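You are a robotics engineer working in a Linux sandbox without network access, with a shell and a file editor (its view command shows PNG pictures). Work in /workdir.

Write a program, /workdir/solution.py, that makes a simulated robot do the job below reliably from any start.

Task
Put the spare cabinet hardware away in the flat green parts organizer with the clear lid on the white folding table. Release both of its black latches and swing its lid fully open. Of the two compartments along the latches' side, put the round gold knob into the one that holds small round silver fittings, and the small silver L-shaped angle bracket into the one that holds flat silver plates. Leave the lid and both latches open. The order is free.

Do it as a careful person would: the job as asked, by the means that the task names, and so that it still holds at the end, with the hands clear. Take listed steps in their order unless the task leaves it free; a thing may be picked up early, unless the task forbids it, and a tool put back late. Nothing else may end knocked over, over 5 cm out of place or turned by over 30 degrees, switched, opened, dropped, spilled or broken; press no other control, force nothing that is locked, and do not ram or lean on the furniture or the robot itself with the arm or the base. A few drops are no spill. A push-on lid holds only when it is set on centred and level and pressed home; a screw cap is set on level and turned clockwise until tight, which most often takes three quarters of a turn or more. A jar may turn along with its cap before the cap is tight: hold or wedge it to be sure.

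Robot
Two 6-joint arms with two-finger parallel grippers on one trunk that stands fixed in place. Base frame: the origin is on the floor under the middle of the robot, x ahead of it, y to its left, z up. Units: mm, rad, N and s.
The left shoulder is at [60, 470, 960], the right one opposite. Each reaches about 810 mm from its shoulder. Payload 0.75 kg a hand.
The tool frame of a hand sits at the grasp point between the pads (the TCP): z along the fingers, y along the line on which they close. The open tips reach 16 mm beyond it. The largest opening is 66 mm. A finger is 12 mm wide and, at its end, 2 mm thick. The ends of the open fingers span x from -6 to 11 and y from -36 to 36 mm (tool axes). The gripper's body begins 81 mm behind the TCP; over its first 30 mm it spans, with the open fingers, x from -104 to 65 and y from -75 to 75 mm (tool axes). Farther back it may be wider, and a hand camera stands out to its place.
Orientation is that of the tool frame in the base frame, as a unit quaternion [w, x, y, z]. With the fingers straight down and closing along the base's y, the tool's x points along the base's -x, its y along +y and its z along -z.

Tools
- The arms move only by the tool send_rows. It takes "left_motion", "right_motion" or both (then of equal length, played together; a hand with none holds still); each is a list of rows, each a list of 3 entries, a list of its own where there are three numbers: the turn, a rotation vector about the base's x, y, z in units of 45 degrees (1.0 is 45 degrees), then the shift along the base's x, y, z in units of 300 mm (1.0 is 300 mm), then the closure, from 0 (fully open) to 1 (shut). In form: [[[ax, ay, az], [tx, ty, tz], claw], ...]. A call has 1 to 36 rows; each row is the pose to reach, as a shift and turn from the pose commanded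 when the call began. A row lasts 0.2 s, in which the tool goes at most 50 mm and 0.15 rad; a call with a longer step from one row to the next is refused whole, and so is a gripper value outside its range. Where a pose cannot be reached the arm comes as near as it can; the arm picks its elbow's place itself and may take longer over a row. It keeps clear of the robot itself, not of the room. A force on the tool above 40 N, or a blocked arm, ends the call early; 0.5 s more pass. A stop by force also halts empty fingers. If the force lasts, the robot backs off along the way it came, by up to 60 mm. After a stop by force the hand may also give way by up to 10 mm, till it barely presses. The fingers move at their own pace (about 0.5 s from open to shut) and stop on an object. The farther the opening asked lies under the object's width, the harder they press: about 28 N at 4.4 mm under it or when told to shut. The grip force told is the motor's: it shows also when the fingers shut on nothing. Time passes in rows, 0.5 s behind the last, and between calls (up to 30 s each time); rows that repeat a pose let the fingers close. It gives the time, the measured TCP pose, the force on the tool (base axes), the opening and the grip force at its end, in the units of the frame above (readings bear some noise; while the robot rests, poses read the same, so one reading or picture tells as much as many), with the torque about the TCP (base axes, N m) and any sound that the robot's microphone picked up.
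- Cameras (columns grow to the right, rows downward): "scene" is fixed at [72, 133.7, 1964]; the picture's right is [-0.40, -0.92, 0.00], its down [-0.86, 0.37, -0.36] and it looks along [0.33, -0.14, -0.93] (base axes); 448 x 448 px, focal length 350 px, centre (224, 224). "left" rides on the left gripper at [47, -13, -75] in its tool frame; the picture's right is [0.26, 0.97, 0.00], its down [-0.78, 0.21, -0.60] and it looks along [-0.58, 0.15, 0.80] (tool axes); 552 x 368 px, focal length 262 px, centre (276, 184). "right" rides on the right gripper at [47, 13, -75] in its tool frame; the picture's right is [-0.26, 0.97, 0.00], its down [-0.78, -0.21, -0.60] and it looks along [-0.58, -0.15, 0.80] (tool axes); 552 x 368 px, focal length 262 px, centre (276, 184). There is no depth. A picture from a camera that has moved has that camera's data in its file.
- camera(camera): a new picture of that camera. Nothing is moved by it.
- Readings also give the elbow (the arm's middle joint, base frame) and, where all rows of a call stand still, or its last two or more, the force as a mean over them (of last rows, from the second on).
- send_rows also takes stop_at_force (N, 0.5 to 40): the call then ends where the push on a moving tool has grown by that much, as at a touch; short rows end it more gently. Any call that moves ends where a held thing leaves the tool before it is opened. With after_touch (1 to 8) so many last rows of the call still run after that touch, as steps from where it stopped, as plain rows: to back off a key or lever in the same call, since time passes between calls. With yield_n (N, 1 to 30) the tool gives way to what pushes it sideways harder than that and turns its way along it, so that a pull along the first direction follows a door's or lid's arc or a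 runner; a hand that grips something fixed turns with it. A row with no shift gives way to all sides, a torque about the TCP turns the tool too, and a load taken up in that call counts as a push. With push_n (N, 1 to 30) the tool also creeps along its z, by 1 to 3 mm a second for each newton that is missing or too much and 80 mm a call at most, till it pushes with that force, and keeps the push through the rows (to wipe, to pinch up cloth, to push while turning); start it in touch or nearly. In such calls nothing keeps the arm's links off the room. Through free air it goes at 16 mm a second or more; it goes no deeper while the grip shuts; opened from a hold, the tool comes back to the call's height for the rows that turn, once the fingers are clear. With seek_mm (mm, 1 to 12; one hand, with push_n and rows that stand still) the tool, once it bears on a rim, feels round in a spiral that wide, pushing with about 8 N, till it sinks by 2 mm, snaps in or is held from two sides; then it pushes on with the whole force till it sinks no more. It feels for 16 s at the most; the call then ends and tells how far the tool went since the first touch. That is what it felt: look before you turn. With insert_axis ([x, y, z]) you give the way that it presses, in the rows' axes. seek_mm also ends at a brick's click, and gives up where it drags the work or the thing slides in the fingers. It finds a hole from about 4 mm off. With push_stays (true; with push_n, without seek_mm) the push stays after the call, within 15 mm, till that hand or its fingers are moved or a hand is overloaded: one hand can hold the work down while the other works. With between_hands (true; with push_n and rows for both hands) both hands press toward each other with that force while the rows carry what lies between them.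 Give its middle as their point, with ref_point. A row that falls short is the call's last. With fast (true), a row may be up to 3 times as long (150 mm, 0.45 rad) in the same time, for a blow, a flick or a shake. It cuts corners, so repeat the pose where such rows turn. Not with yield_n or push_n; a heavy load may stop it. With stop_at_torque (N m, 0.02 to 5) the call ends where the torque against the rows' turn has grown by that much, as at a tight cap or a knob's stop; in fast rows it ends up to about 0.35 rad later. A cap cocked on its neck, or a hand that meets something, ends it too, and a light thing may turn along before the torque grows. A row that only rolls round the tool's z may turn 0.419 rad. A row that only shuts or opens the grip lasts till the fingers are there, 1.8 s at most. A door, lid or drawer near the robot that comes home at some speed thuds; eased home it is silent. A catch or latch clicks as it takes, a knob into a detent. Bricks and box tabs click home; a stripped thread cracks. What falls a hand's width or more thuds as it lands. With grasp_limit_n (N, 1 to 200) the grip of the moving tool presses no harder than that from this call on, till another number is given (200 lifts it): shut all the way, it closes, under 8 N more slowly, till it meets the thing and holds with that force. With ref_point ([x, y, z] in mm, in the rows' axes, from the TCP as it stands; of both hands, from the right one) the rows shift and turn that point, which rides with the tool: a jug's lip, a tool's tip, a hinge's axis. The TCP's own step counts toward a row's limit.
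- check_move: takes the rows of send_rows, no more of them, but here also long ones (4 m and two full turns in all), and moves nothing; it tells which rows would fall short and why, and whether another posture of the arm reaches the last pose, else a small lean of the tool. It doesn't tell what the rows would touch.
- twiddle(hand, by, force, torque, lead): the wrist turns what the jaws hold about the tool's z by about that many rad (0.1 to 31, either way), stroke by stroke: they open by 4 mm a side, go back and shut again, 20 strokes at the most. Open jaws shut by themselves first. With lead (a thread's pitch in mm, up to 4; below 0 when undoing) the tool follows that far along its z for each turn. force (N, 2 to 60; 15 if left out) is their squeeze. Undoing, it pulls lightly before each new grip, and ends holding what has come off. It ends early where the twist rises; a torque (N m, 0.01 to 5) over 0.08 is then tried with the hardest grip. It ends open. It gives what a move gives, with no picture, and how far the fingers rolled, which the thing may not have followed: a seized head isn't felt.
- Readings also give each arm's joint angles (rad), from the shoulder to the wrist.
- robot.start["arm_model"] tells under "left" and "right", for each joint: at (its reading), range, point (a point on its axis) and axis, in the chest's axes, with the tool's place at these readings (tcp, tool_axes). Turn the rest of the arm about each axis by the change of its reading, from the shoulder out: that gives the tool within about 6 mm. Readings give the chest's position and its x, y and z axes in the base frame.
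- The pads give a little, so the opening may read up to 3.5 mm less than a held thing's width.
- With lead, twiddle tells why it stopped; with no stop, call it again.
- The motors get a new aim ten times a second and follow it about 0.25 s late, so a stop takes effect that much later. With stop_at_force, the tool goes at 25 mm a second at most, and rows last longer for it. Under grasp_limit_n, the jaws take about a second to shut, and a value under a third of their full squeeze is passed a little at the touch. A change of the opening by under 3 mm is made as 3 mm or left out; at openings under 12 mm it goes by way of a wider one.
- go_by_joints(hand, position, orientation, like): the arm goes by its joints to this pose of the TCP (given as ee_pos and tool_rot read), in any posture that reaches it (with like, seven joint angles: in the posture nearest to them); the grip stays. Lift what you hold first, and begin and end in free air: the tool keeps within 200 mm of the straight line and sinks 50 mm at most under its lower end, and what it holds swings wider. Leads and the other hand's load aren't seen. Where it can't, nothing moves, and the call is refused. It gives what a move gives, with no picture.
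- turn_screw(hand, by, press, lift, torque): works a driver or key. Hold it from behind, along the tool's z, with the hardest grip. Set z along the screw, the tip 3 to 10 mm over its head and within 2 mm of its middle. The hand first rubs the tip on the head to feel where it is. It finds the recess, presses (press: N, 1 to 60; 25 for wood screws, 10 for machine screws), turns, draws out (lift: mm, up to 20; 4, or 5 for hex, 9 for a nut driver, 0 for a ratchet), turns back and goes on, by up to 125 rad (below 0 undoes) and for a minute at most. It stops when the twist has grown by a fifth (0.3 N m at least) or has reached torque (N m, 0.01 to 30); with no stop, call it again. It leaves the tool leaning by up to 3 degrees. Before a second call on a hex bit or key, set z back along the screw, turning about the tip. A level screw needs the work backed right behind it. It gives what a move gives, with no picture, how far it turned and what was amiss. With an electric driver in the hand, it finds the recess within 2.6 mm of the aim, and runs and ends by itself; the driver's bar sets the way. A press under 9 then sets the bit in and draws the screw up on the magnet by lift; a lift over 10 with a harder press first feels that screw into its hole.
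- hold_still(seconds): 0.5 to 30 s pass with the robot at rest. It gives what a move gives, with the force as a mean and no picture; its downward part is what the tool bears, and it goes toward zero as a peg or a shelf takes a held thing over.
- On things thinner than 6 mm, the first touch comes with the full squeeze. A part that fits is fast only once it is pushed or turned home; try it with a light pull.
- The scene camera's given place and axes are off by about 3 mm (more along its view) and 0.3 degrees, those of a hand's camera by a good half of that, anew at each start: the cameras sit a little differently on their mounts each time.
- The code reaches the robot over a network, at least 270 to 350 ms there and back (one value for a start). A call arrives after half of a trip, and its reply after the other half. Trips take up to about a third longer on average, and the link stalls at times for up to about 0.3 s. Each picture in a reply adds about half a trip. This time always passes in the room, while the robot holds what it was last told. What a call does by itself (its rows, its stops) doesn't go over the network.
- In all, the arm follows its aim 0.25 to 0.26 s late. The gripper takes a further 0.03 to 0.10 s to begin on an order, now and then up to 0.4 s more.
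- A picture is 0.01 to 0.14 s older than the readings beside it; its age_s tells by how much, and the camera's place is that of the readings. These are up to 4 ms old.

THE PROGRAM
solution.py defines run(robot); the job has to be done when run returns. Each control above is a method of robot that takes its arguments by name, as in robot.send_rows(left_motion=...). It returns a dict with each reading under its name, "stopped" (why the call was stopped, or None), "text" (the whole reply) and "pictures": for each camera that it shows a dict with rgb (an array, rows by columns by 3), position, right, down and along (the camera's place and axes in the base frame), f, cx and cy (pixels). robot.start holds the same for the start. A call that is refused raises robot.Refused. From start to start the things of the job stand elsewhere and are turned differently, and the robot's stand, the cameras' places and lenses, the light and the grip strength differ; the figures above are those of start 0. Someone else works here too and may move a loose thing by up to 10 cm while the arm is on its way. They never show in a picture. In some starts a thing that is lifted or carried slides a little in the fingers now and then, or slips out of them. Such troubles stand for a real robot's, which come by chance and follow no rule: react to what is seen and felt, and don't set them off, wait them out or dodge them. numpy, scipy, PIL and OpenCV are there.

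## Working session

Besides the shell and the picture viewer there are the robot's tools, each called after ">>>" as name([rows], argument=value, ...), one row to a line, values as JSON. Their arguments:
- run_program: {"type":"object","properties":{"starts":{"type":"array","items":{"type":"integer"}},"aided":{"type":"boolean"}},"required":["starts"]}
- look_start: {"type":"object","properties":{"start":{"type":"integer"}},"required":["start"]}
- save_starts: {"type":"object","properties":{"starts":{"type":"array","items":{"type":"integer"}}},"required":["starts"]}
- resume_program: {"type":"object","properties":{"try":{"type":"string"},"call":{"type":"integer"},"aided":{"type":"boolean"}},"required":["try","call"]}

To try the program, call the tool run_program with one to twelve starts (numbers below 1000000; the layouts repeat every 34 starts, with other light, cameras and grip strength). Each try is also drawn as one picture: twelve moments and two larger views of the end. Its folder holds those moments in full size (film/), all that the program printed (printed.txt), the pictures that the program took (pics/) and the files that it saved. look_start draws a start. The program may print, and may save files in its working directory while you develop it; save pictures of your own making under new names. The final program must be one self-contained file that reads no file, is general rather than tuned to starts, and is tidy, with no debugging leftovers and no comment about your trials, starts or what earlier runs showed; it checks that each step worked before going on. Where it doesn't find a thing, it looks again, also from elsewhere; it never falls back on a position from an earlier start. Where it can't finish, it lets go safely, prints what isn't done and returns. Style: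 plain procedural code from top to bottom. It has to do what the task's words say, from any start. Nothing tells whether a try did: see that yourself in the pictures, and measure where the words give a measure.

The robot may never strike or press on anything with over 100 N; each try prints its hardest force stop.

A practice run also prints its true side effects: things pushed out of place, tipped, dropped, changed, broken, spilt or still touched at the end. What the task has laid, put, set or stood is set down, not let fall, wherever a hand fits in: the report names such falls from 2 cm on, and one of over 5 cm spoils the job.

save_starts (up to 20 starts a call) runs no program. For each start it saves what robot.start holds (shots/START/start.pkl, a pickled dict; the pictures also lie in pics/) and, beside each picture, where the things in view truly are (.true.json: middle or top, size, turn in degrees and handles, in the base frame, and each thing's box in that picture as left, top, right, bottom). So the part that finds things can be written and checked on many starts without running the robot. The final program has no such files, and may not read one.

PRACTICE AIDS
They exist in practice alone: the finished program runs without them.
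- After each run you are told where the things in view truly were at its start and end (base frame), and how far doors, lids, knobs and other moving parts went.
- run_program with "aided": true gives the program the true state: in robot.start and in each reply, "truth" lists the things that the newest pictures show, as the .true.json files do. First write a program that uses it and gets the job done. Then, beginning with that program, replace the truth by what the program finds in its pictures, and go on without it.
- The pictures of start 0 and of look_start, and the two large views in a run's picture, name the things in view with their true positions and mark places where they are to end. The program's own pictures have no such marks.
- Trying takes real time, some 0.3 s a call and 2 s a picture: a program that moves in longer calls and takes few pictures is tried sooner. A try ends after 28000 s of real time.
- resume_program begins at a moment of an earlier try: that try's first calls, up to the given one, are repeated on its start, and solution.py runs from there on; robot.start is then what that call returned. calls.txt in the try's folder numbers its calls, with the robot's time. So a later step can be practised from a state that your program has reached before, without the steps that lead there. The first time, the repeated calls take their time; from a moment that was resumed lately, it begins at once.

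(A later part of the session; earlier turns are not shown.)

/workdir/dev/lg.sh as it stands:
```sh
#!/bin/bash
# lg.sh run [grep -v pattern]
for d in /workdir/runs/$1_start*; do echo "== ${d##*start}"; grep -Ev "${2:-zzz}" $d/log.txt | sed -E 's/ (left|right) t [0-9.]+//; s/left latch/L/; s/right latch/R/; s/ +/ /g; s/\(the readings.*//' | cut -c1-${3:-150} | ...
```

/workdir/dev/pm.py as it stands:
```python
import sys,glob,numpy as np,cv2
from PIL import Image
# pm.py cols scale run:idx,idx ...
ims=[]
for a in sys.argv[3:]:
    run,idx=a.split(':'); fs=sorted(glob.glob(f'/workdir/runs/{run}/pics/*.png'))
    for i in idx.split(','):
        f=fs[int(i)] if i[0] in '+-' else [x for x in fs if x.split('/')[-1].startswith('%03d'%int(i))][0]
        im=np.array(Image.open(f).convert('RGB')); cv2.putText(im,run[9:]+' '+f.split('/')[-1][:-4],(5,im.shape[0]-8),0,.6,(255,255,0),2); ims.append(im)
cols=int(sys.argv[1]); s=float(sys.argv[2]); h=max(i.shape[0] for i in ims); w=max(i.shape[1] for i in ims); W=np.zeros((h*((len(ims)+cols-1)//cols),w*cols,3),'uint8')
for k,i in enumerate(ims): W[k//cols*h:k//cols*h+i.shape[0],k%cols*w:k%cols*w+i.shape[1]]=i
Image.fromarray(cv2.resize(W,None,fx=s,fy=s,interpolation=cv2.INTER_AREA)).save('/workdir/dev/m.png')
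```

```bash
cd /workdir; dev/lg.sh 022 'sight|above|angles|^(set|pressed|lean|open) |spot|delivery' 130 | sed -E 's/ F \[[^]]*\]//' | awk 'BEGIN{RS="== "} NR>1{print "== " substr($0,1,3800)}'
```

```text
== 10

 organizer 41422.00 [0.29, 0.81]
 silver 0.51 0.04
 best pose 13.17 [0.2 0. 0. ] 0.02
 slide left [0. 0. 0.] 0.00
 spread 1 right 2.82 7.00
 latch 1 60.00
 spread -1 right 5.14 7.00
 latch -1 2.50 | L 0 R 0 lid -0 moved [0. 0.] 0.0 | L 7 R 0 lid -0 moved [-2. 0.2] 0.0 | L 20 R 0 lid -0 moved [-2. 0.] -0.1 | L 27 R 0 lid -0 moved [-3. 0.1] -0.1
 spread -1 right 1.72 7.00
 latch -1 15.00
flat tip [199.6 -65.8 949.1] w 0.0  | L 60 R 0 lid -0 moved [ 7.5 -3.2] 0.6
 spread -1 right 1.81 7.00
 latch -1 55.00
 best pose 6.89 [14.2 -4.9 0. ] 1.41
 slide left [0. 0. 0.] 0.00
 lift right 1.01 ('tilt', np.int64(22)) ('roll', np.int64(-24)) ('last', np.float64(36.0))
over tab tip [174.1 11.6 978.4] w 65.9 
at tab tip [160.1 -8.1 940.4] w 65.9  | L 60 R -0 lid -0 moved [-4.7 -9.2] 2.3
pinch tip [158. -7. 939.2] w 0.0  | L 60 R 0 lid 0 moved [-8.3 -1.7] 5.2
 lid angle 0.00 1.00
 best pose 6.69 [-7.5 -1.9 0. ] 5.35
 slide left [0. 0. 0.] 0.00
 lift right 0.66 ('tilt', np.int64(22)) ('roll', np.int64(-24)) ('last', np.float64(36.0))
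over tab tip [168.4 7.3 986.6] w 64.8 
at tab tip [158.4 -6.8 941.3] w 65.9  | L 60 R 0 lid -0 moved [-34.9 -16.6] 2.8
pinch tip [158.7 -5.7 938.6] w 0.0  | L 60 R 0 lid -0 moved [-34.9 -16.6] 2.8
 lid angle 0.00 1.00
 best pose 13.71 [-33.9 -17.9 0. ] 2.73
 slide left [0. 0. 0.] 0.00
 lift right 0.80 ('tilt', np.int64(22)) ('roll', np.int64(-24)) ('last', np.float64(36.0))
 lid angle 1.50 1.00
 best pose 14.51 [-35.3 -18.2 0. ] 2.59
 slide left [0. 0. 0.] 0.00
 lift right 0.81 ('tilt', np.int64(22)) ('roll', np.int64(-24)) ('last', np.float64(36.0))
 lid angle 2.00 1.00
 best pose 14.65 [-35.6 -18.2 0. ] 2.58
 slide left [0. 0. 0.] 0.00
 lift right 0.81 ('tilt', np.int64(22)) ('roll', np.int64(-24)) ('last', np.float64(36.0))
 lid angle 3.50 1.00
 best pose 15.04 [-36.3 -18.2 0. ] 2.55
 slide left [0. 0. 0.] 0.00
 lift right 0.80 ('tilt', np.int64(22)) ('roll', np.int64(-24)) ('last', np.float64(36.0))
 lid angle 4.00 1.00
 best pose 15.20 [-36.6 -18.2 0. ] 2.56
 slide left [0. 0. 0.] 0.00
 lift right 0.80 ('tilt', np.int64(22)) ('roll', np.int64(-24)) ('last', np.float64(36.0))
 lid angle 4.00 1.00
 best pose 15.19 [-36.6 -18.2 0. ] 2.52
 slide left [0. 0. 0.] 0.00
 lift right 0.80 ('tilt', np.int64(22)) ('roll', np.int64(-24)) ('last', np.float64(36.0))
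 lid angle 4.00 1.00
 best pose 15.23 [-36.6 -18.2 0. ] 2.56
 slide left [0. 0. 0.] 0.00
TROUBLE the lid doesn't open | L 60 R 0 lid -0 moved [-34.9 -16.6] 2.8
cpu 38 t 186

== 12

 organizer 38254.67 [0.24, 0.74]
 silver 0.24 0.04
 best pose 12.66 [ 0.1 -0.3 0. ] -0.01
 slide left [0. 0. 0.] 0.00
 spread 1 left 4.52 7.00
 latch 1 15.00
flat tip [211.8 64.2 937.9] w 0.0  | L 0 R 60 lid -0 moved [0. 0.] 0.0
 spread 1 left 1.85 7.00
 latch 1 60.00
 spread -1 left 4.97 7.00
 latch -1 0.00 | L 0 R 60 lid -0 moved [0. 0.] 0.0 | L 0 R 60 lid -0 moved [-1. 0.2] 0.0 | L 16 R 60 lid -0 moved [-2. 0.4] 0.0 | L 27 R 60 lid -0 moved [-1.8 1.4] 0.0
 spread -1 left 1.75 7.00
 latch -1 30.00
flat tip [210.6 -63.9 937.5] w 0.0  | L 60 R 60 lid -0 moved [-3.7 1.8] 0.0
 spread -1 left 1.91 7.00
 latch -1 35.00
flat tip [203.3 -62.3 941.6] w 0.0  | L 60 R 60 lid -0 moved [10.2 -8.7] 3.5
 spread -1 left 1.92 7.00
 latch -1 60.00
 best pose 6.28 [ 9.1 -7.8 0. ] 2.57
 slide left [0. 0. 0.] 0.00
 lift left 0.96 ('tilt', np.int64(28)) ('roll', np.int64(24)) ('last', np.float64(36.0))
over tab tip [175.1 -10.1 978.2] w 65.8 
at tab tip [159.3 10.4 955.4] w 65.0  | L 60 R 60 lid -0 moved [ 7.3 -10.3] 4.2 | L 60 R 60 lid 0 moved [ 11.7 -21.5] 6.0
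 lid angle 0.00 0.89
 best pose 6.09 [ 10.4 -21.8 0. ] 5.82
 slide left [0. 0. 0.] 0.00
 lift left 0.91 ('tilt', np.int64(28)) ('roll', np.int64(24)) ('last', np.float64(36.0))
over tab tip [176.4 -7. 978.8] w 65.8 
at tab tip [157.9 12.6 954.7] w 65.0  | L 60 R 60 lid -0 moved [ 7.3 -18.6] 7.1
pinch tip [155.7 11.2 951.3] w 48.7 
raised tip [ 90.8 6. 1134.5] w 40.6  | L 60 R 60 lid 34 moved [-4.1 -6.9] -0.6
 lid angle 33.00 0.90
 swing left 16.32 ('u', np.int64(120)) ('v', np.int64(-85))
swung 103.4 tip [-226.4 -84.6 1228.4] w 0.0  | L 60 R 60 lid 105 moved [-7.9 -8.5] -1.8
 lid angle 104.50 1.00
 silver 0.54 0.14
 carry knob left 0.27 0 [319.7 110.7 890. 6.5]
at thing tip [ -30.7 -197.2 887.7] w 55.7 
gripped tip [ -30.6 -195.7 888.3] w 28.6 
put tip [ 78.8 55.9 895. ] w 28.6  | L 60 R 60 lid 105 moved [-7.9 -8.5] -1.8
 carry bracket left 1.14 0 [301. 224.2 896. 10.3]
at thing tip [ 70.3 -200.2 892.5] w 27.5 
gripped tip [ 69.7 -200. 891.2] w 1.4 
 holds 353.71
put tip [ 61.1 -69.6 906.9] w 1.3  | L 60 R 60 lid 105 moved [-7.9 -8.5] -1.8
 home [6.8 9.5 0. ] 2.00 | L 60 R 60 lid 105 moved [-7.9 -8.5] -1.8
cpu 21 t 228

== 25

 organizer 36828.53 [0.83, 0.3]
 silver 0.21 0.02
 best pose 12.35 [ 0.1 -0.3 0. ] 0.04
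 slide left [0. 0. 0.] 0.00
 spread 1 right 2.32 7.00
 latch 1 15.00
flat tip [197.5 59.1 984.6] w 0.0 stopped in row 5 (right hand): the force on the tool passed its limit at 46  | L 0 R 0 lid -0 moved [16.6 12.2] -5.8
 spread 1 right 1.85 7.00
 latch 1 15.00
flat tip [220.1 65. 943.4] w 0.0  | L 0 R 0 lid -0 moved [105.8 21.2] -7.5
 spread 1 right 1.79 7.00
 latch 1 15.00
 spread 1 right 2.10 7.00
 latch 1 0.00 | L 0 R 0 lid -0 moved [51.4 21.1] -10.4 | L 0 R 0 lid -0 moved [48.4 20. ] -10.4 | L 0 R 9 lid -0 moved [49.4 21. ] -10.4 | L 0 R 21 lid -0 moved [50.4 21. ] -10.4
 spread 1 right 1.75 7.00
 latch 1 20.00
flat tip [210.5 64.2 936.8] w 0.0  | L 0 R 60 lid -0 moved [41. 19.] -9.3
 spread 1 right 1.89 7.00
 latch 1 60.00
 spread -1 right 4.90 7.00
 latch -1 0.00 | L 0 R 60 lid -0 moved [41. 19.] -9.3 | L 6 R 60 lid -0 moved [40. 18.9] -9.3 | L 18 R 60 lid -0 moved [40. 18.9] -9.3 | L 25 R 60 lid -0 moved [40. 18.9] -9.3
 spread -1 right 1.72 7.00
 latch -1 25.00
flat tip [212.4 -66.6 941.3] w 0.0  | L 60 R 60 lid -0 moved [100.8 56.2] -23.9
 spread -1 right 1.83 7.00
 spread -1 right 6.45 7.00
 latch -1 50.00
 spread -1 right 6.35 7.00
 latch -1 55.00
 best pose 31.16 [21.8 22. 0. ] -14.00
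 slide left [-31.1 -55.2 0. ] 11.91
drag tip [-75.3 -30.7 983.3] w 0.0 
dragged tip [ -98.4 -100.1 983.2] w 0.0  | L 60 R 60 lid -0 moved [24.4 27.5] -13.3
 slide left [-0.5 -4.4 0. ] -0.47
 lift right 0.99 ('tilt', np.int64(28)) ('roll', np.int64(-24)) ('last', np.float64(36.0))
over tab tip [175. 7.7 981.6] w 65.9 
at tab tip [160.6 -12.4 957. ] w 64.8  | L 60 R 60 lid -0 moved [25.1 23.6] -15.1 | L 60 R 60 lid 0 moved [27.3 38.8] -16.9
 lid angle 0.00 0.83
 best pose 15.52 [25.4 36.7 0. ] -16.95
 slide left [0. 0. 0.] 0.00
 lift right 0.95 ('tilt', np.int64(28)) ('roll', np.int64(-24)) ('last', np.float64(36.0))
over tab tip [176.7 8.7 980.1] w 65.9 
at tab tip [160.3 -10.7 954.7] w 65.1  | L 60 R 60 lid -0 moved [30.1 38.7] -19.3 | L 60 R 60 lid 0 moved [31.2 51. ] -21.8
 lid angle 0.00 0.82
 best pose 24.95 [ 6.3 28.5 0. ] -14.00
 slide left [-13.2 -28.3 0. ] 7.42
drag tip [-101.1 -59.5 978.7] w 0.0 
dragged tip [-106.7 -101.9 979.1] w 0.0  | L 60 R 60 lid -0 moved [ 8. 27.3] -15.1
 slide left [-1.9 1.8 0. ] 1.10
 lift right 1.02 ('tilt', np.int64(28)) ('roll', np.int64(-24)) ('last', np.float64(36.0))
over tab tip [175. 12. 977.] w 65.9 
at tab tip [157.6 -10.8 961.8] w 65.1  | L 60 R 60 lid -0 moved [ 4.7 23.8] -15.7 | L 60 R 60 lid 0 moved [12.9 32. ] -16.4
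 lid angle 0.00 0.81
 best pose 9.10 [12. 31.4 0. ] -16.28
 slide left [0. 0. 0.] 0.00
 lift right 0.99 ('tilt', np.int64(28)) ('roll', np.int64(-24)) ('last', np.float64(36.0))
over tab tip [176.6 11.5 973.7] w 65.9 
at tab tip [158.9 -11.1 961.2] w 65.1  | L 60 R 60 lid -0 moved [11. 30.1] -17.5 | L 60 R 60 lid 1 moved [26.2 47.6] -20.0
 lid angle 0.00 0.83
 best pose 21.09 [24.2 45.5 0. ] -19.14
 slide left [0. 0. 0.] 0.00
 lift right 0.92 ('tilt', np.int64(28)) ('roll', np.int64(-24)) ('last', np.float64(36.0))
over tab tip [177.6 11.9 974.3] w 65.9 
at tab tip [162.4 -10.1 953.5] w 65.1  | L 60 R 60 lid 1 moved [31.7 51.7] -22.4 | L 60 R 60 lid 1 moved [35.4 64.2] -24.9
 lid angle 0.00 0.82
 best pose 27.97 [ 6.3 28.5 0. ] -14.00
 slide left [ -9.4 -43.8 0. ] 10.91
drag tip [-75. -30.2 978. ] w 0.0 
dragged tip [-81.6 -86.9 977.4] w 0.0  | L 60 R 60 lid -0 moved [ 5.3 32.1] -13.3
 slide left [ 2.3 -1.9 0. ] -0.44
 lift right 1.06 ('tilt', np.int64(28)) ('roll', np.int64(-24)) ('last', np.float64(36.0))
over tab tip [174.6 13.3 974.6] w 65.9 
at tab tip [157.8 -12.5 962.9] w 65.3 stopped in row 4 (right hand): the force on the tool passed its limit at | L 60 R 60 lid 0 moved [ 0.4 29
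== 6

 organizer 36677.79 [0.38, 0.77]
 silver 0.40 0.03
 best pose 12.01 [ 0. -0.3 0. ] 0.07
 slide left [0. 0. 0.] 0.00
 spread 1 left 4.47 7.00
 latch 1 0.00 | L 0 R 0 lid -0 moved [0. 0.] 0.0 | L 0 R 0 lid -0 moved [0. 0.] 0.0 | L 0 R 0 lid -0 moved [2.3 0.1] -0.6 | L 0 R 17 lid -0 moved [2.3 0.1] -0.6
 spread 1 left 1.73 7.00
 latch 1 20.00
flat tip [213. 67.4 938.9] w 0.0  | L 0 R 60 lid -0 moved [2.3 0.1] -0.6
 spread 1 left 1.86 7.00
 latch 1 60.00
 spread -1 left 4.99 7.00
 latch -1 0.00 | L 0 R 60 lid -0 moved [2.3 0.1] -0.6 | L 0 R 60 lid -0 moved [0.4 1.4] -0.6 | L 12 R 60 lid -0 moved [0.4 1.4] -0.6 | L 24 R 60 lid -0 moved [0.4 1.4] -0.6
 spread -1 left 1.75 7.00
 latch -1 25.00
flat tip [210.3 -64.1 938.7] w 0.0  | L 60 R 60 lid -0 moved [-3.4 1.4] -1.1
 spread -1 left 1.91 7.00
 latch -1 55.00
 best pose 5.67 [-3. 2.4 0. ] -0.64
 slide left [0. 0. 0.] 0.00
 lift left 1.19 ('tilt', np.int64(28)) ('roll', np.int64(24)) ('last', np.float64(36.0))
over tab tip [176.4 -11.6 976.9] w 65.9 
at tab tip [156.1 11.1 960.3] w 65.4  | L 60 R 60 lid 0 moved [-8.4 9.8] -0.6 | L 60 R 60 lid 0 moved [-5.5 7.7] -1.1
 lid angle 0.00 0.94
 best pose 5.67 [-4.4 7. 0. ] -1.09
 slide left [0. 0. 0.] 0.00
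 lift left 1.21 ('tilt', np.int64(28)) ('roll', np.int64(24)) ('last', np.float64(36.0))
over tab tip [176.5 -11.1 977.3] w 65.9 
at tab tip [157.3 11.4 960.1] w 65.2  | L 60 R 60 lid 0 moved [-9.4 9.9] -0.6 | L 60 R 60 lid 0 moved [-6.4 7.9] -1.1
 lid angle 0.00 0.92
 best pose 5.70 [-5.6 8.3 0. ] -0.93
 slide left [0. 0. 0.] 0.00
 lift left 1.21 ('tilt', np.int64(28)) ('roll', np.int64(24)) ('last', np.float64(36.0))
over tab tip [176.3 -10.9 976.9] w 65.9 
at tab tip [157.6 11. 959.7] w 65.2  | L 60 R 60 lid 0 moved [-10.8 14.2] -0.6 | L 60 R 60 lid 0 moved [-7. 9.4] -1.7
 lid angle 0.00 0.91
 best pose 5.73 [-6.4 10.6 0. ] -1.30
 slide left [0. 0. 0.] 0.00
 lift left 1.22 ('tilt', np.int64(28)) ('roll', np.int64(24)) ('last', np.float64(36.0))
over tab tip [175.9 -10.2 978.2] w 65.9 
at tab tip [157.7 11.5 959.6] w 65.4  | L 60 R 60 lid 1 moved [-10.5 14.6] -1.1 | L 60 R 60 lid 1 moved [-8.6 12.7] -1.7
 lid angle 0.50 0.92
 best pose 5.74 [-7.3 12.6 0. ] -1.39
 slide left [0. 0. 0.] 0.00
 lift left 1.22 ('tilt', np.int64(28)) ('roll', np.int64(24)) ('last', np.float64(36.0))
over tab tip [176.3 -6.8 979.8] w 65.9 
at tab tip [156.5 13. 960. ] w 65.0  | L 60 R 60 lid 1 moved [-12.9 19. ] -1.1 | L 60 R 60 lid 1 moved [-6.5 11.8] -2.3
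 lid angle 0.00 0.93
 best pose 5.75 [-5.4 11.4 0. ] -2.33
 slide left [0. 0. 0.] 0.00
 lift left 1.25 ('tilt', np.int64(28)) ('roll', np.int64(24)) ('last', np.float64(36.0))
over tab tip [176. -11. 975.7] w 65.9 
at tab tip [157.8 13.6 960.3] w 64.8  | L 60 R 60 lid 1 moved [-10.2 15. ] -1.7 | L 60 R 60 lid 1 moved [-8.6 11.1] -2.3
 lid angle 0.50 0.93
 best pose 5.76 [-7.3 12.2 0. ] -2.05
 slide left [0. 0. 0.] 0.00
 lift left 1.24 ('tilt', np.int64(28)) ('roll', np.int64(24)) ('last', np.float64(36.0))
over tab tip [177.1 -10.2 977.9] w 65.9 
at tab tip [157.2 13.6 960. ] w 64.8  | L 60 R 60 lid 1 moved [-12.1 16.2] -1.7 | L 60 R 60 lid 1 moved [-5.9 8. ] -2.8
 lid angle 0.50 0.93
 best pose 5.75 [-5.1 8.1 0. ] -2.75
 slide left [0. 0. 0.] 0.00
 lift left 1.26 ('tilt', np.int64(28)) ('roll', np.int64(24)) ('last', np.float64(36.0))
over tab tip [175. -10.2 976.7] w 65.9 
at tab tip [157.7 12. 959.9] w 65.2  | L 60 R 60 lid 1 moved [-9.6 7.4] -1.1 | L 60 R 60 lid 1 moved [-6.8 4.3] -1.7
 lid angle 0.50 0.92
 best pose 5.70 [-5.8 4.8 0. ] -1.27
 slide left [0. 0. 0.] 0.00
TROUBLE the lid doesn't open | L 60 R 60 lid 1 moved [-6.8 4.3] -1.7
cpu 29 t 299
```

```bash
cd /workdir; for s in 10 25 12; do echo == $s; grep -E 'sight|angles|latch |above' runs/022_start$s/log.txt | grep -v TRUE | head -12 | cut -c1-170; ls runs/022_start$s/pics/*.png | head -12 | xargs -n1 basename | tr '\n' ' '; echo; done
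```

```text
== 10
    above 0.29 [-0.4 -0.4 -0.2 -0.4]
    above 0.81 [ 0.1 -0.3 -0.3 -0.9]
    above 0.81 [-0.  -0.  -0.  -0.8]
    above 0.81 [-0.   0.   0.  -0.7]
    sight right [0.88] [-0.2 -0.2 -0.3  1.  -0.3 -0.6  0.3 -0.4  0.3 -0.1  0.1 -0.1]
    sight right [0.8, 0.58, 0.6] [-0.1 -0.3 -0.3  0.9 -0.2  0.   0.  -0.1  0.2 -0.   0.7  0.1]
    angles 1 0.40 [0.32, 0.31, 0.21, 0.15, 0.13, 0.09, 0.17, 0.18, 0.11, 0.13]
    latch 1 60.00
    sight right [0.6] [-0.   0.1 -0.   0.2  0.2  0.   0.1  0.   0.1 -0.2 -0.  -0.1]
    sight right [0.59, 0.51, 0.31] [ 0.  -0.3 -0.3 -0.1 -0.2 -0.1  0.1  0.   0.2 -0.3 -0.1 -0.2]
    angles -1 0.95 [0.44, 0.47, 0.07, 0.1, 0.16]
    latch -1 2.50
000_left.png 000_right.png 000_scene.png 004_scene.png 005_scene.png 007_right.png 010_right.png 011_right.png 014_right.png 015_right.png 019_right.png 021_right.png 
== 25
    above 0.83 [-0.2 -0.3  0.  -0.5]
    above 0.30 [-1.4  1.2  2.5  0. ]
    above 0.83 [-0.  -0.   0.  -0.4]
    above 0.84 [ 0.   0.   0.  -0.5]
    sight right [0.54] [-0.3 -0.2 -0.1  0.8 -0.2  1.9 -0.2  0.2  0.3  0.  -0.   0.2]
    sight right [0.59, 0.56, 0.54] [-0.1 -0.1 -0.1  0.  -0.   0.1  0.  -0.   0.1 -0.2  0.3  0.1]
    angles 1 0.52 [0.03, 0.03, 0.04, 0.03, 0.03, 0.03, 0.04, 0.09, 0.12, 0.13]
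    latch 1 15.00
    sight right [0.58] [-0.2 -0.6 -0.3  0.1  0.3  0.2 -0.  -0.3  0.5  0.   0.6 -0. ]
    sight right [0.56, 0.46, 0.36] [-0.   0.2 -0.1 -0.2 -0.6 -0.7  0.4  0.2 -0.1 -2.  -0.8 -2.2]
    angles 1 0.14 [0.01, 0.01, 0.0, 0.0, 0.01, 0.01, 0.01, 0.05, 0.16, 0.18]
    latch 1 15.00
000_left.png 000_right.png 000_scene.png 004_scene.png 005_scene.png 008_right.png 010_right.png 011_right.png 018_right.png 022_right.png 023_right.png 028_right.png 
== 12
    above 0.24 [-1.6 -0.7 -0.6  0.1]
    above 0.74 [-0.1  0.1  0.  -0.5]
    above 0.75 [ 0.   0.   0.  -0.5]
    above 0.75 [-0.   0.  -0.  -0.5]
    sight left [0.61] [-0.1  0.2  0.2  0.4 -0.  -0.2 -0.2 -0.2 -0.3  0.   0.  -0. ]
    sight left [0.53, 0.45, 0.35] [ 0.1 -0.2 -0.   0.3  0.5 -0.1 -0.   0.1  0.2  0.1 -0.4 -0. ]
    angles 1 0.42 [-0.01, -0.0, -0.0, -0.0, -0.0, -0.0, -0.0, -0.0, 0.01, 0.04]
    latch 1 15.00
    sight left [0.47] [-0.   0.1  0.   0.1  0.2 -0.1 -0.  -0.   0.   0.   0.1 -0.1]
    sight left [0.47, 0.51, 0.61] [-0.  -0.2 -0.1  0.1  0.2  0.   0.  -0.   0.2 -0.1  0.1  0.1]
    angles 1 0.55 [0.52, 0.43, 0.37, 0.36, 0.32, 0.28, 0.23, 0.21, 0.22, 0.09]
    latch 1 60.00
000_left.png 000_right.png 000_scene.png 004_scene.png 005_scene.png 007_left.png 010_left.png 011_left.png 017_left.png 022_left.png 023_left.png 026_left.png 
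```

```bash
cd /workdir; python dev/pm.py 3 1 022_start10:10,14,4 022_start25:10,22,28 022_start12:10,22,4
```

```text
(no output)
```

View /workdir/dev/m.png

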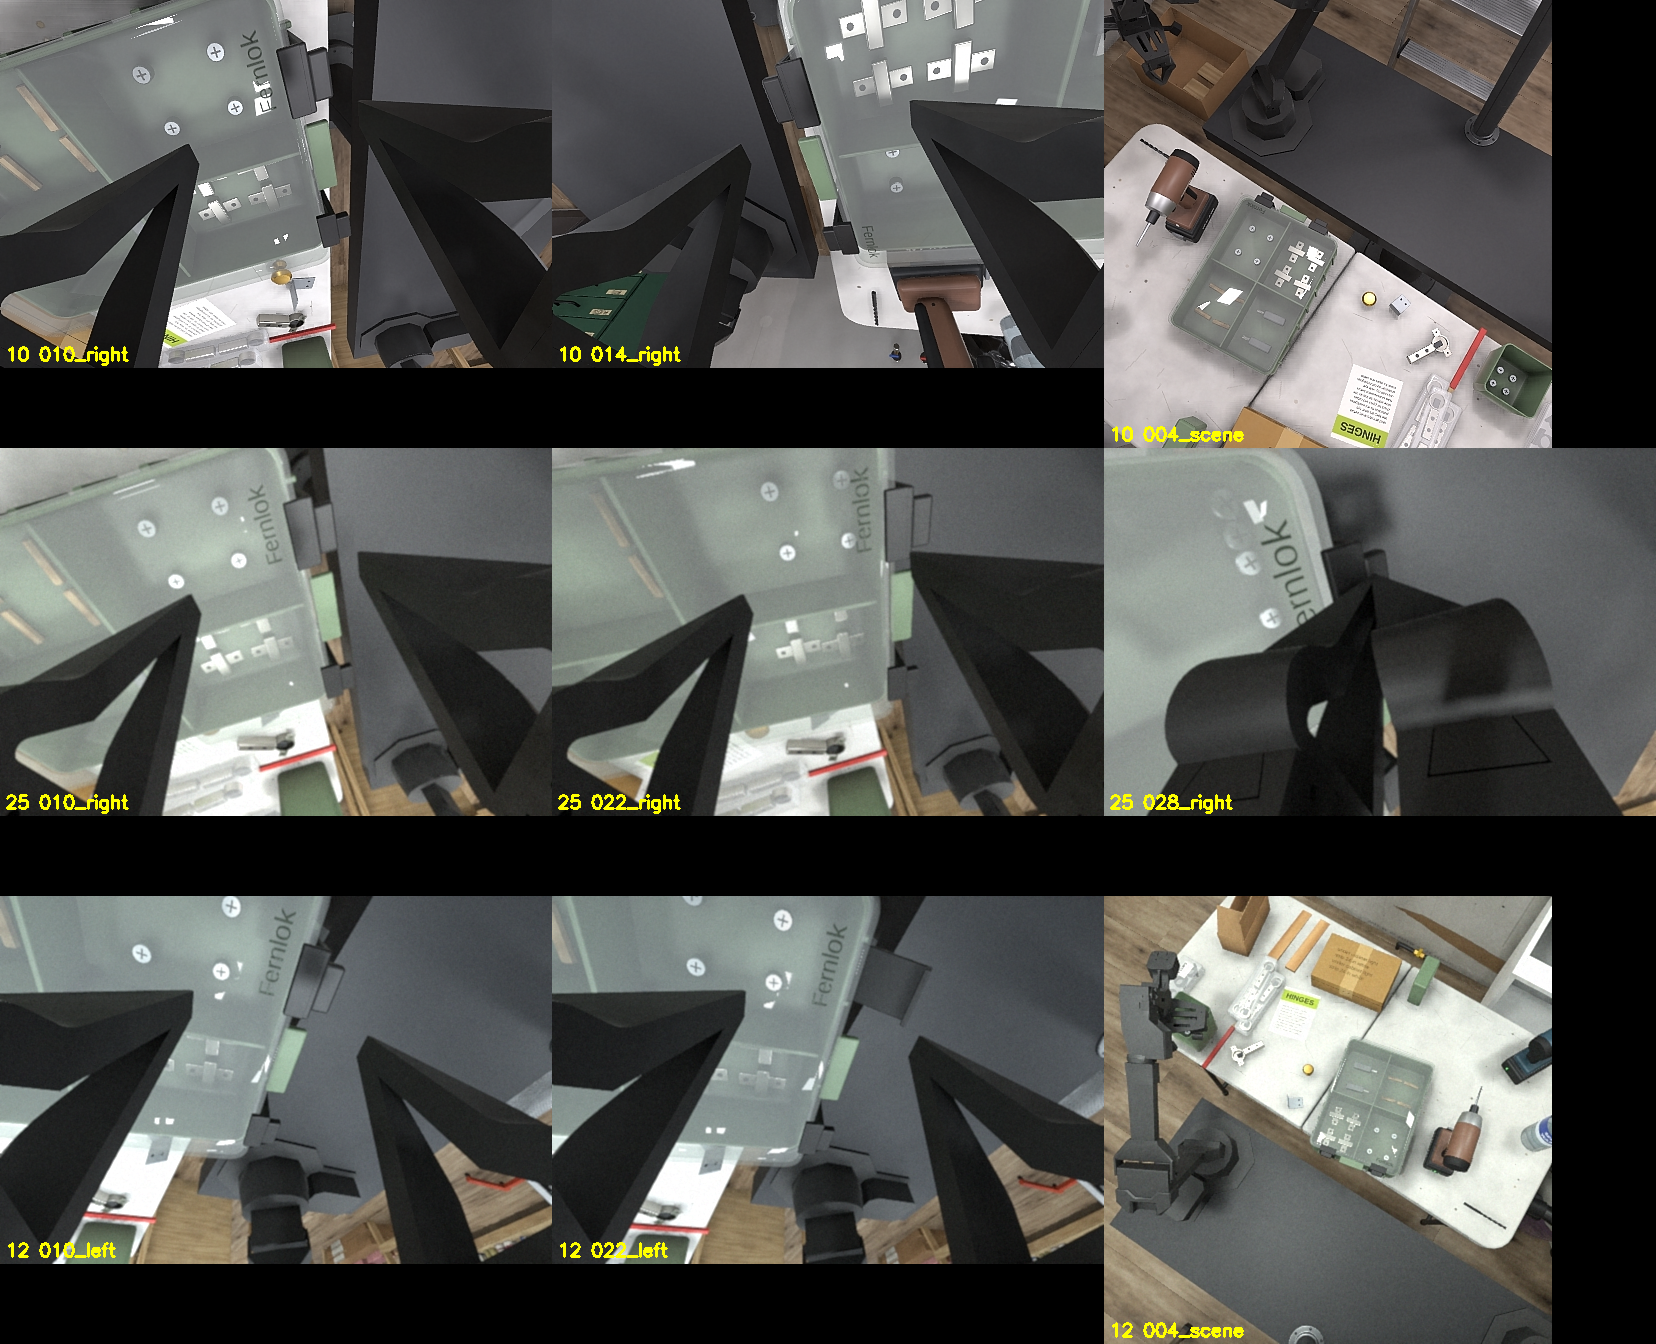

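```bash
cd /workdir; cat dev/old_lift.py | head -50; grep -E "^(set|pressed|lean|open|lever) |TRUE" runs/022_start6/log.txt | head -24 | cut -c1-150
```

```text
# ---------------------------------------------------------------- the lid

def on_lid(points, angles):
    """Where points (..., 3) of the shut lid are at each of the angles, as (..., angle, 3)."""
    return np.stack([origin + points @ axes.T for origin, axes in map(lid_frame, angles)], -2)


def plan_lift(hand):
    """A way to put the shut fingertips under the lid's tab, from the front or from the side, and raise it."""
    R = attitudes(90, 7.5, 12)
    R = R[(R[:, :, 2] @ now.axes[:, 0] < -0.1) & (tilt_of(R) > 55)]
    k, v = grid(range(len(R)), [-12, 0, 12])
    R, ahead = R[k], R[k, :, 2] @ now.axes
    slope, (inward, across) = -ahead[:, 2] / norm(ahead[:, :2]), np.abs(unit(ahead[:, :2]).T)
    u = 157 + 5 * across ** 2
    covered = np.minimum((169.6 - u) / inward, (30 + np.sign(ahead[:, 1]) * v) / (across + 1e-6))
    under = at(u, v, 948 - slope * covered)
    arc = on_lid(np.stack([u, v, 952 - slope * covered * (1 + across) / 2], -1), np.arange(5, 36, 6))
    before = under - 36 * R[:, :, 2]
    tips = np.concatenate([np.stack([before + 50 * Z, before, under], 1), arc], 1)
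    q = solve(hand, tips - apply(R, TIP)[:, None], R[:, None])
    cost = 25 * slope ** 2 + 8 * across ** 2 + 0.1 * np.abs(v) + strain(q).max(1) + np.abs(q[:, 0, 5] - joints(hand)[5])
    cost += 10 * np.maximum(apply(R, mount(hand)[1][:, 2])[:, 2] + 0.3, 0)
    cost[~continuous(q) | (slope > 0.65) | (covered > 26)] = np.inf

    def clear(i):
        gap = np.minimum(room_gap(hand, q[i], 0, neighbour_boxes(45), FINGERS).min(1) - 6,
                         room_gap(hand, q[i], 0, neighbour_boxes()).min(1) - 14)
        gap = np.minimum(gap, room_gap(hand, q[i, :3], 0, latch_boxes(-1, 60) + latch_boxes(1, 60)).min(1) - 4)
        gap = np.minimum(gap, room_gap(hand, q[i, :3], 0, case_boxes() + lid_boxes(0), FINGERS).min(1) - 6)
        return np.minimum(gap, room_gap(hand, q[i, :3], 0, lid_boxes(0)[:1]).min(1)) > 0

    k = first_that(cost, clear)
    return None if k is None else SimpleNamespace(cost=cost[k], hand=hand, R=R[k], v=v[k], slope=slope[k], path=q[k])


def plan_swing(hand, last):
    """A way to push the partly open lid on from inside with the shut fingertips, up to the angle `last`."""
    angles = np.linspace(now.lid - 9, last, 9)
    R = attitudes(120, 15, 6)
    k, u, v, share = grid(range(len(R)), [70, 120], [-85, 0, 85], [0, 0.5, 1])
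    keep = tilt_of(R)[k] > 40
    k, u, v, share = k[keep], u[keep], v[keep], share[keep]
    R = turn(-now.axes[:, 1], np.radians(share[:, None] * (angles - last))) @ R[k, None]
    into = (R[..., 2] * np.array([lid_frame(angle)[1][:, 2] for angle in angles])).sum(-1)
    keep = into.min(1) > -0.05
    R, u, v, into = R[keep], u[keep], v[keep], into[keep]
    tips = on_lid(np.stack([u, v, 0 * u + 950], -1), angles)
set 7.2 left t 20.9 tip [130.   64.8 979.2] F [10.7, -19.6, 4.7] w 13.1   
pressed 6.1 left t 23.2 tip [129.7  64.3 975.9] F [5.9, -7.8, 21.7] w 12.7   
      TRUE left latch 0 right latch 0 lid -0 moved [0. 0.] 0.0
open 5.6 left t 25.3 tip [129.9  65.8 977.3] F [11.0, -10.5, 23.2] w 23.2   
      TRUE left latch 0 right latch 0 lid -0 moved [0. 0.] 0.0
open 5.0 left t 27.4 tip [128.3  65.1 977.4] F [16.1, -9.8, 25.2] w 32.9   
      TRUE left latch 0 right latch 0 lid -0 moved [2.3 0.1] -0.6
open 5.3 left t 29.6 tip [135.4  64.7 977.5] F [13.5, -7.8, 25.4] w 49.0   
      TRUE left latch 0 right latch 17 lid -0 moved [2.3 0.1] -0.6
      TRUE left latch 0 right latch 60 lid -0 moved [2.3 0.1] -0.6
set 6.7 left t 59.5 tip [127.8 -65.  982.1] F [-0.3, 0.3, -9.6] w 12.5   
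pressed 4.9 left t 61.8 tip [125.9 -63.2 976.5] F [3.6, -3.8, 25.7] w 12.0   
lean 7.2 left t 63.3 tip [126.1 -63.6 976.2] F [-8.1, 11.2, 13.9] w 12.5   
lean 6.3 left t 64.8 tip [125.3 -63.2 976.3] F [4.2, 0.8, 29.2] w 12.0   
      TRUE left latch 0 right latch 60 lid -0 moved [2.3 0.1] -0.6
open 6.4 left t 66.8 tip [129.7 -62.  977.1] F [6.7, -4.8, 27.2] w 24.1   
      TRUE left latch 0 right latch 60 lid -0 moved [0.4 1.4] -0.6
open 5.7 left t 68.9 tip [134.4 -61.2 977.9] F [10.4, -4.6, 27.2] w 36.7   
      TRUE left latch 12 right latch 60 lid -0 moved [0.4 1.4] -0.6
open 4.9 left t 71.0 tip [140.2 -61.3 978.1] F [10.6, -6.5, 23.8] w 47.9   
      TRUE left latch 24 right latch 60 lid -0 moved [0.4 1.4] -0.6
      TRUE left latch 60 right latch 60 lid -0 moved [-3.4  1.4] -1.1
      TRUE left latch 60 right latch 60 lid 0 moved [-8.4  9.8] -0.6
      TRUE left latch 60 right latch 60 lid 0 moved [-5.5  7.7] -1.1
```

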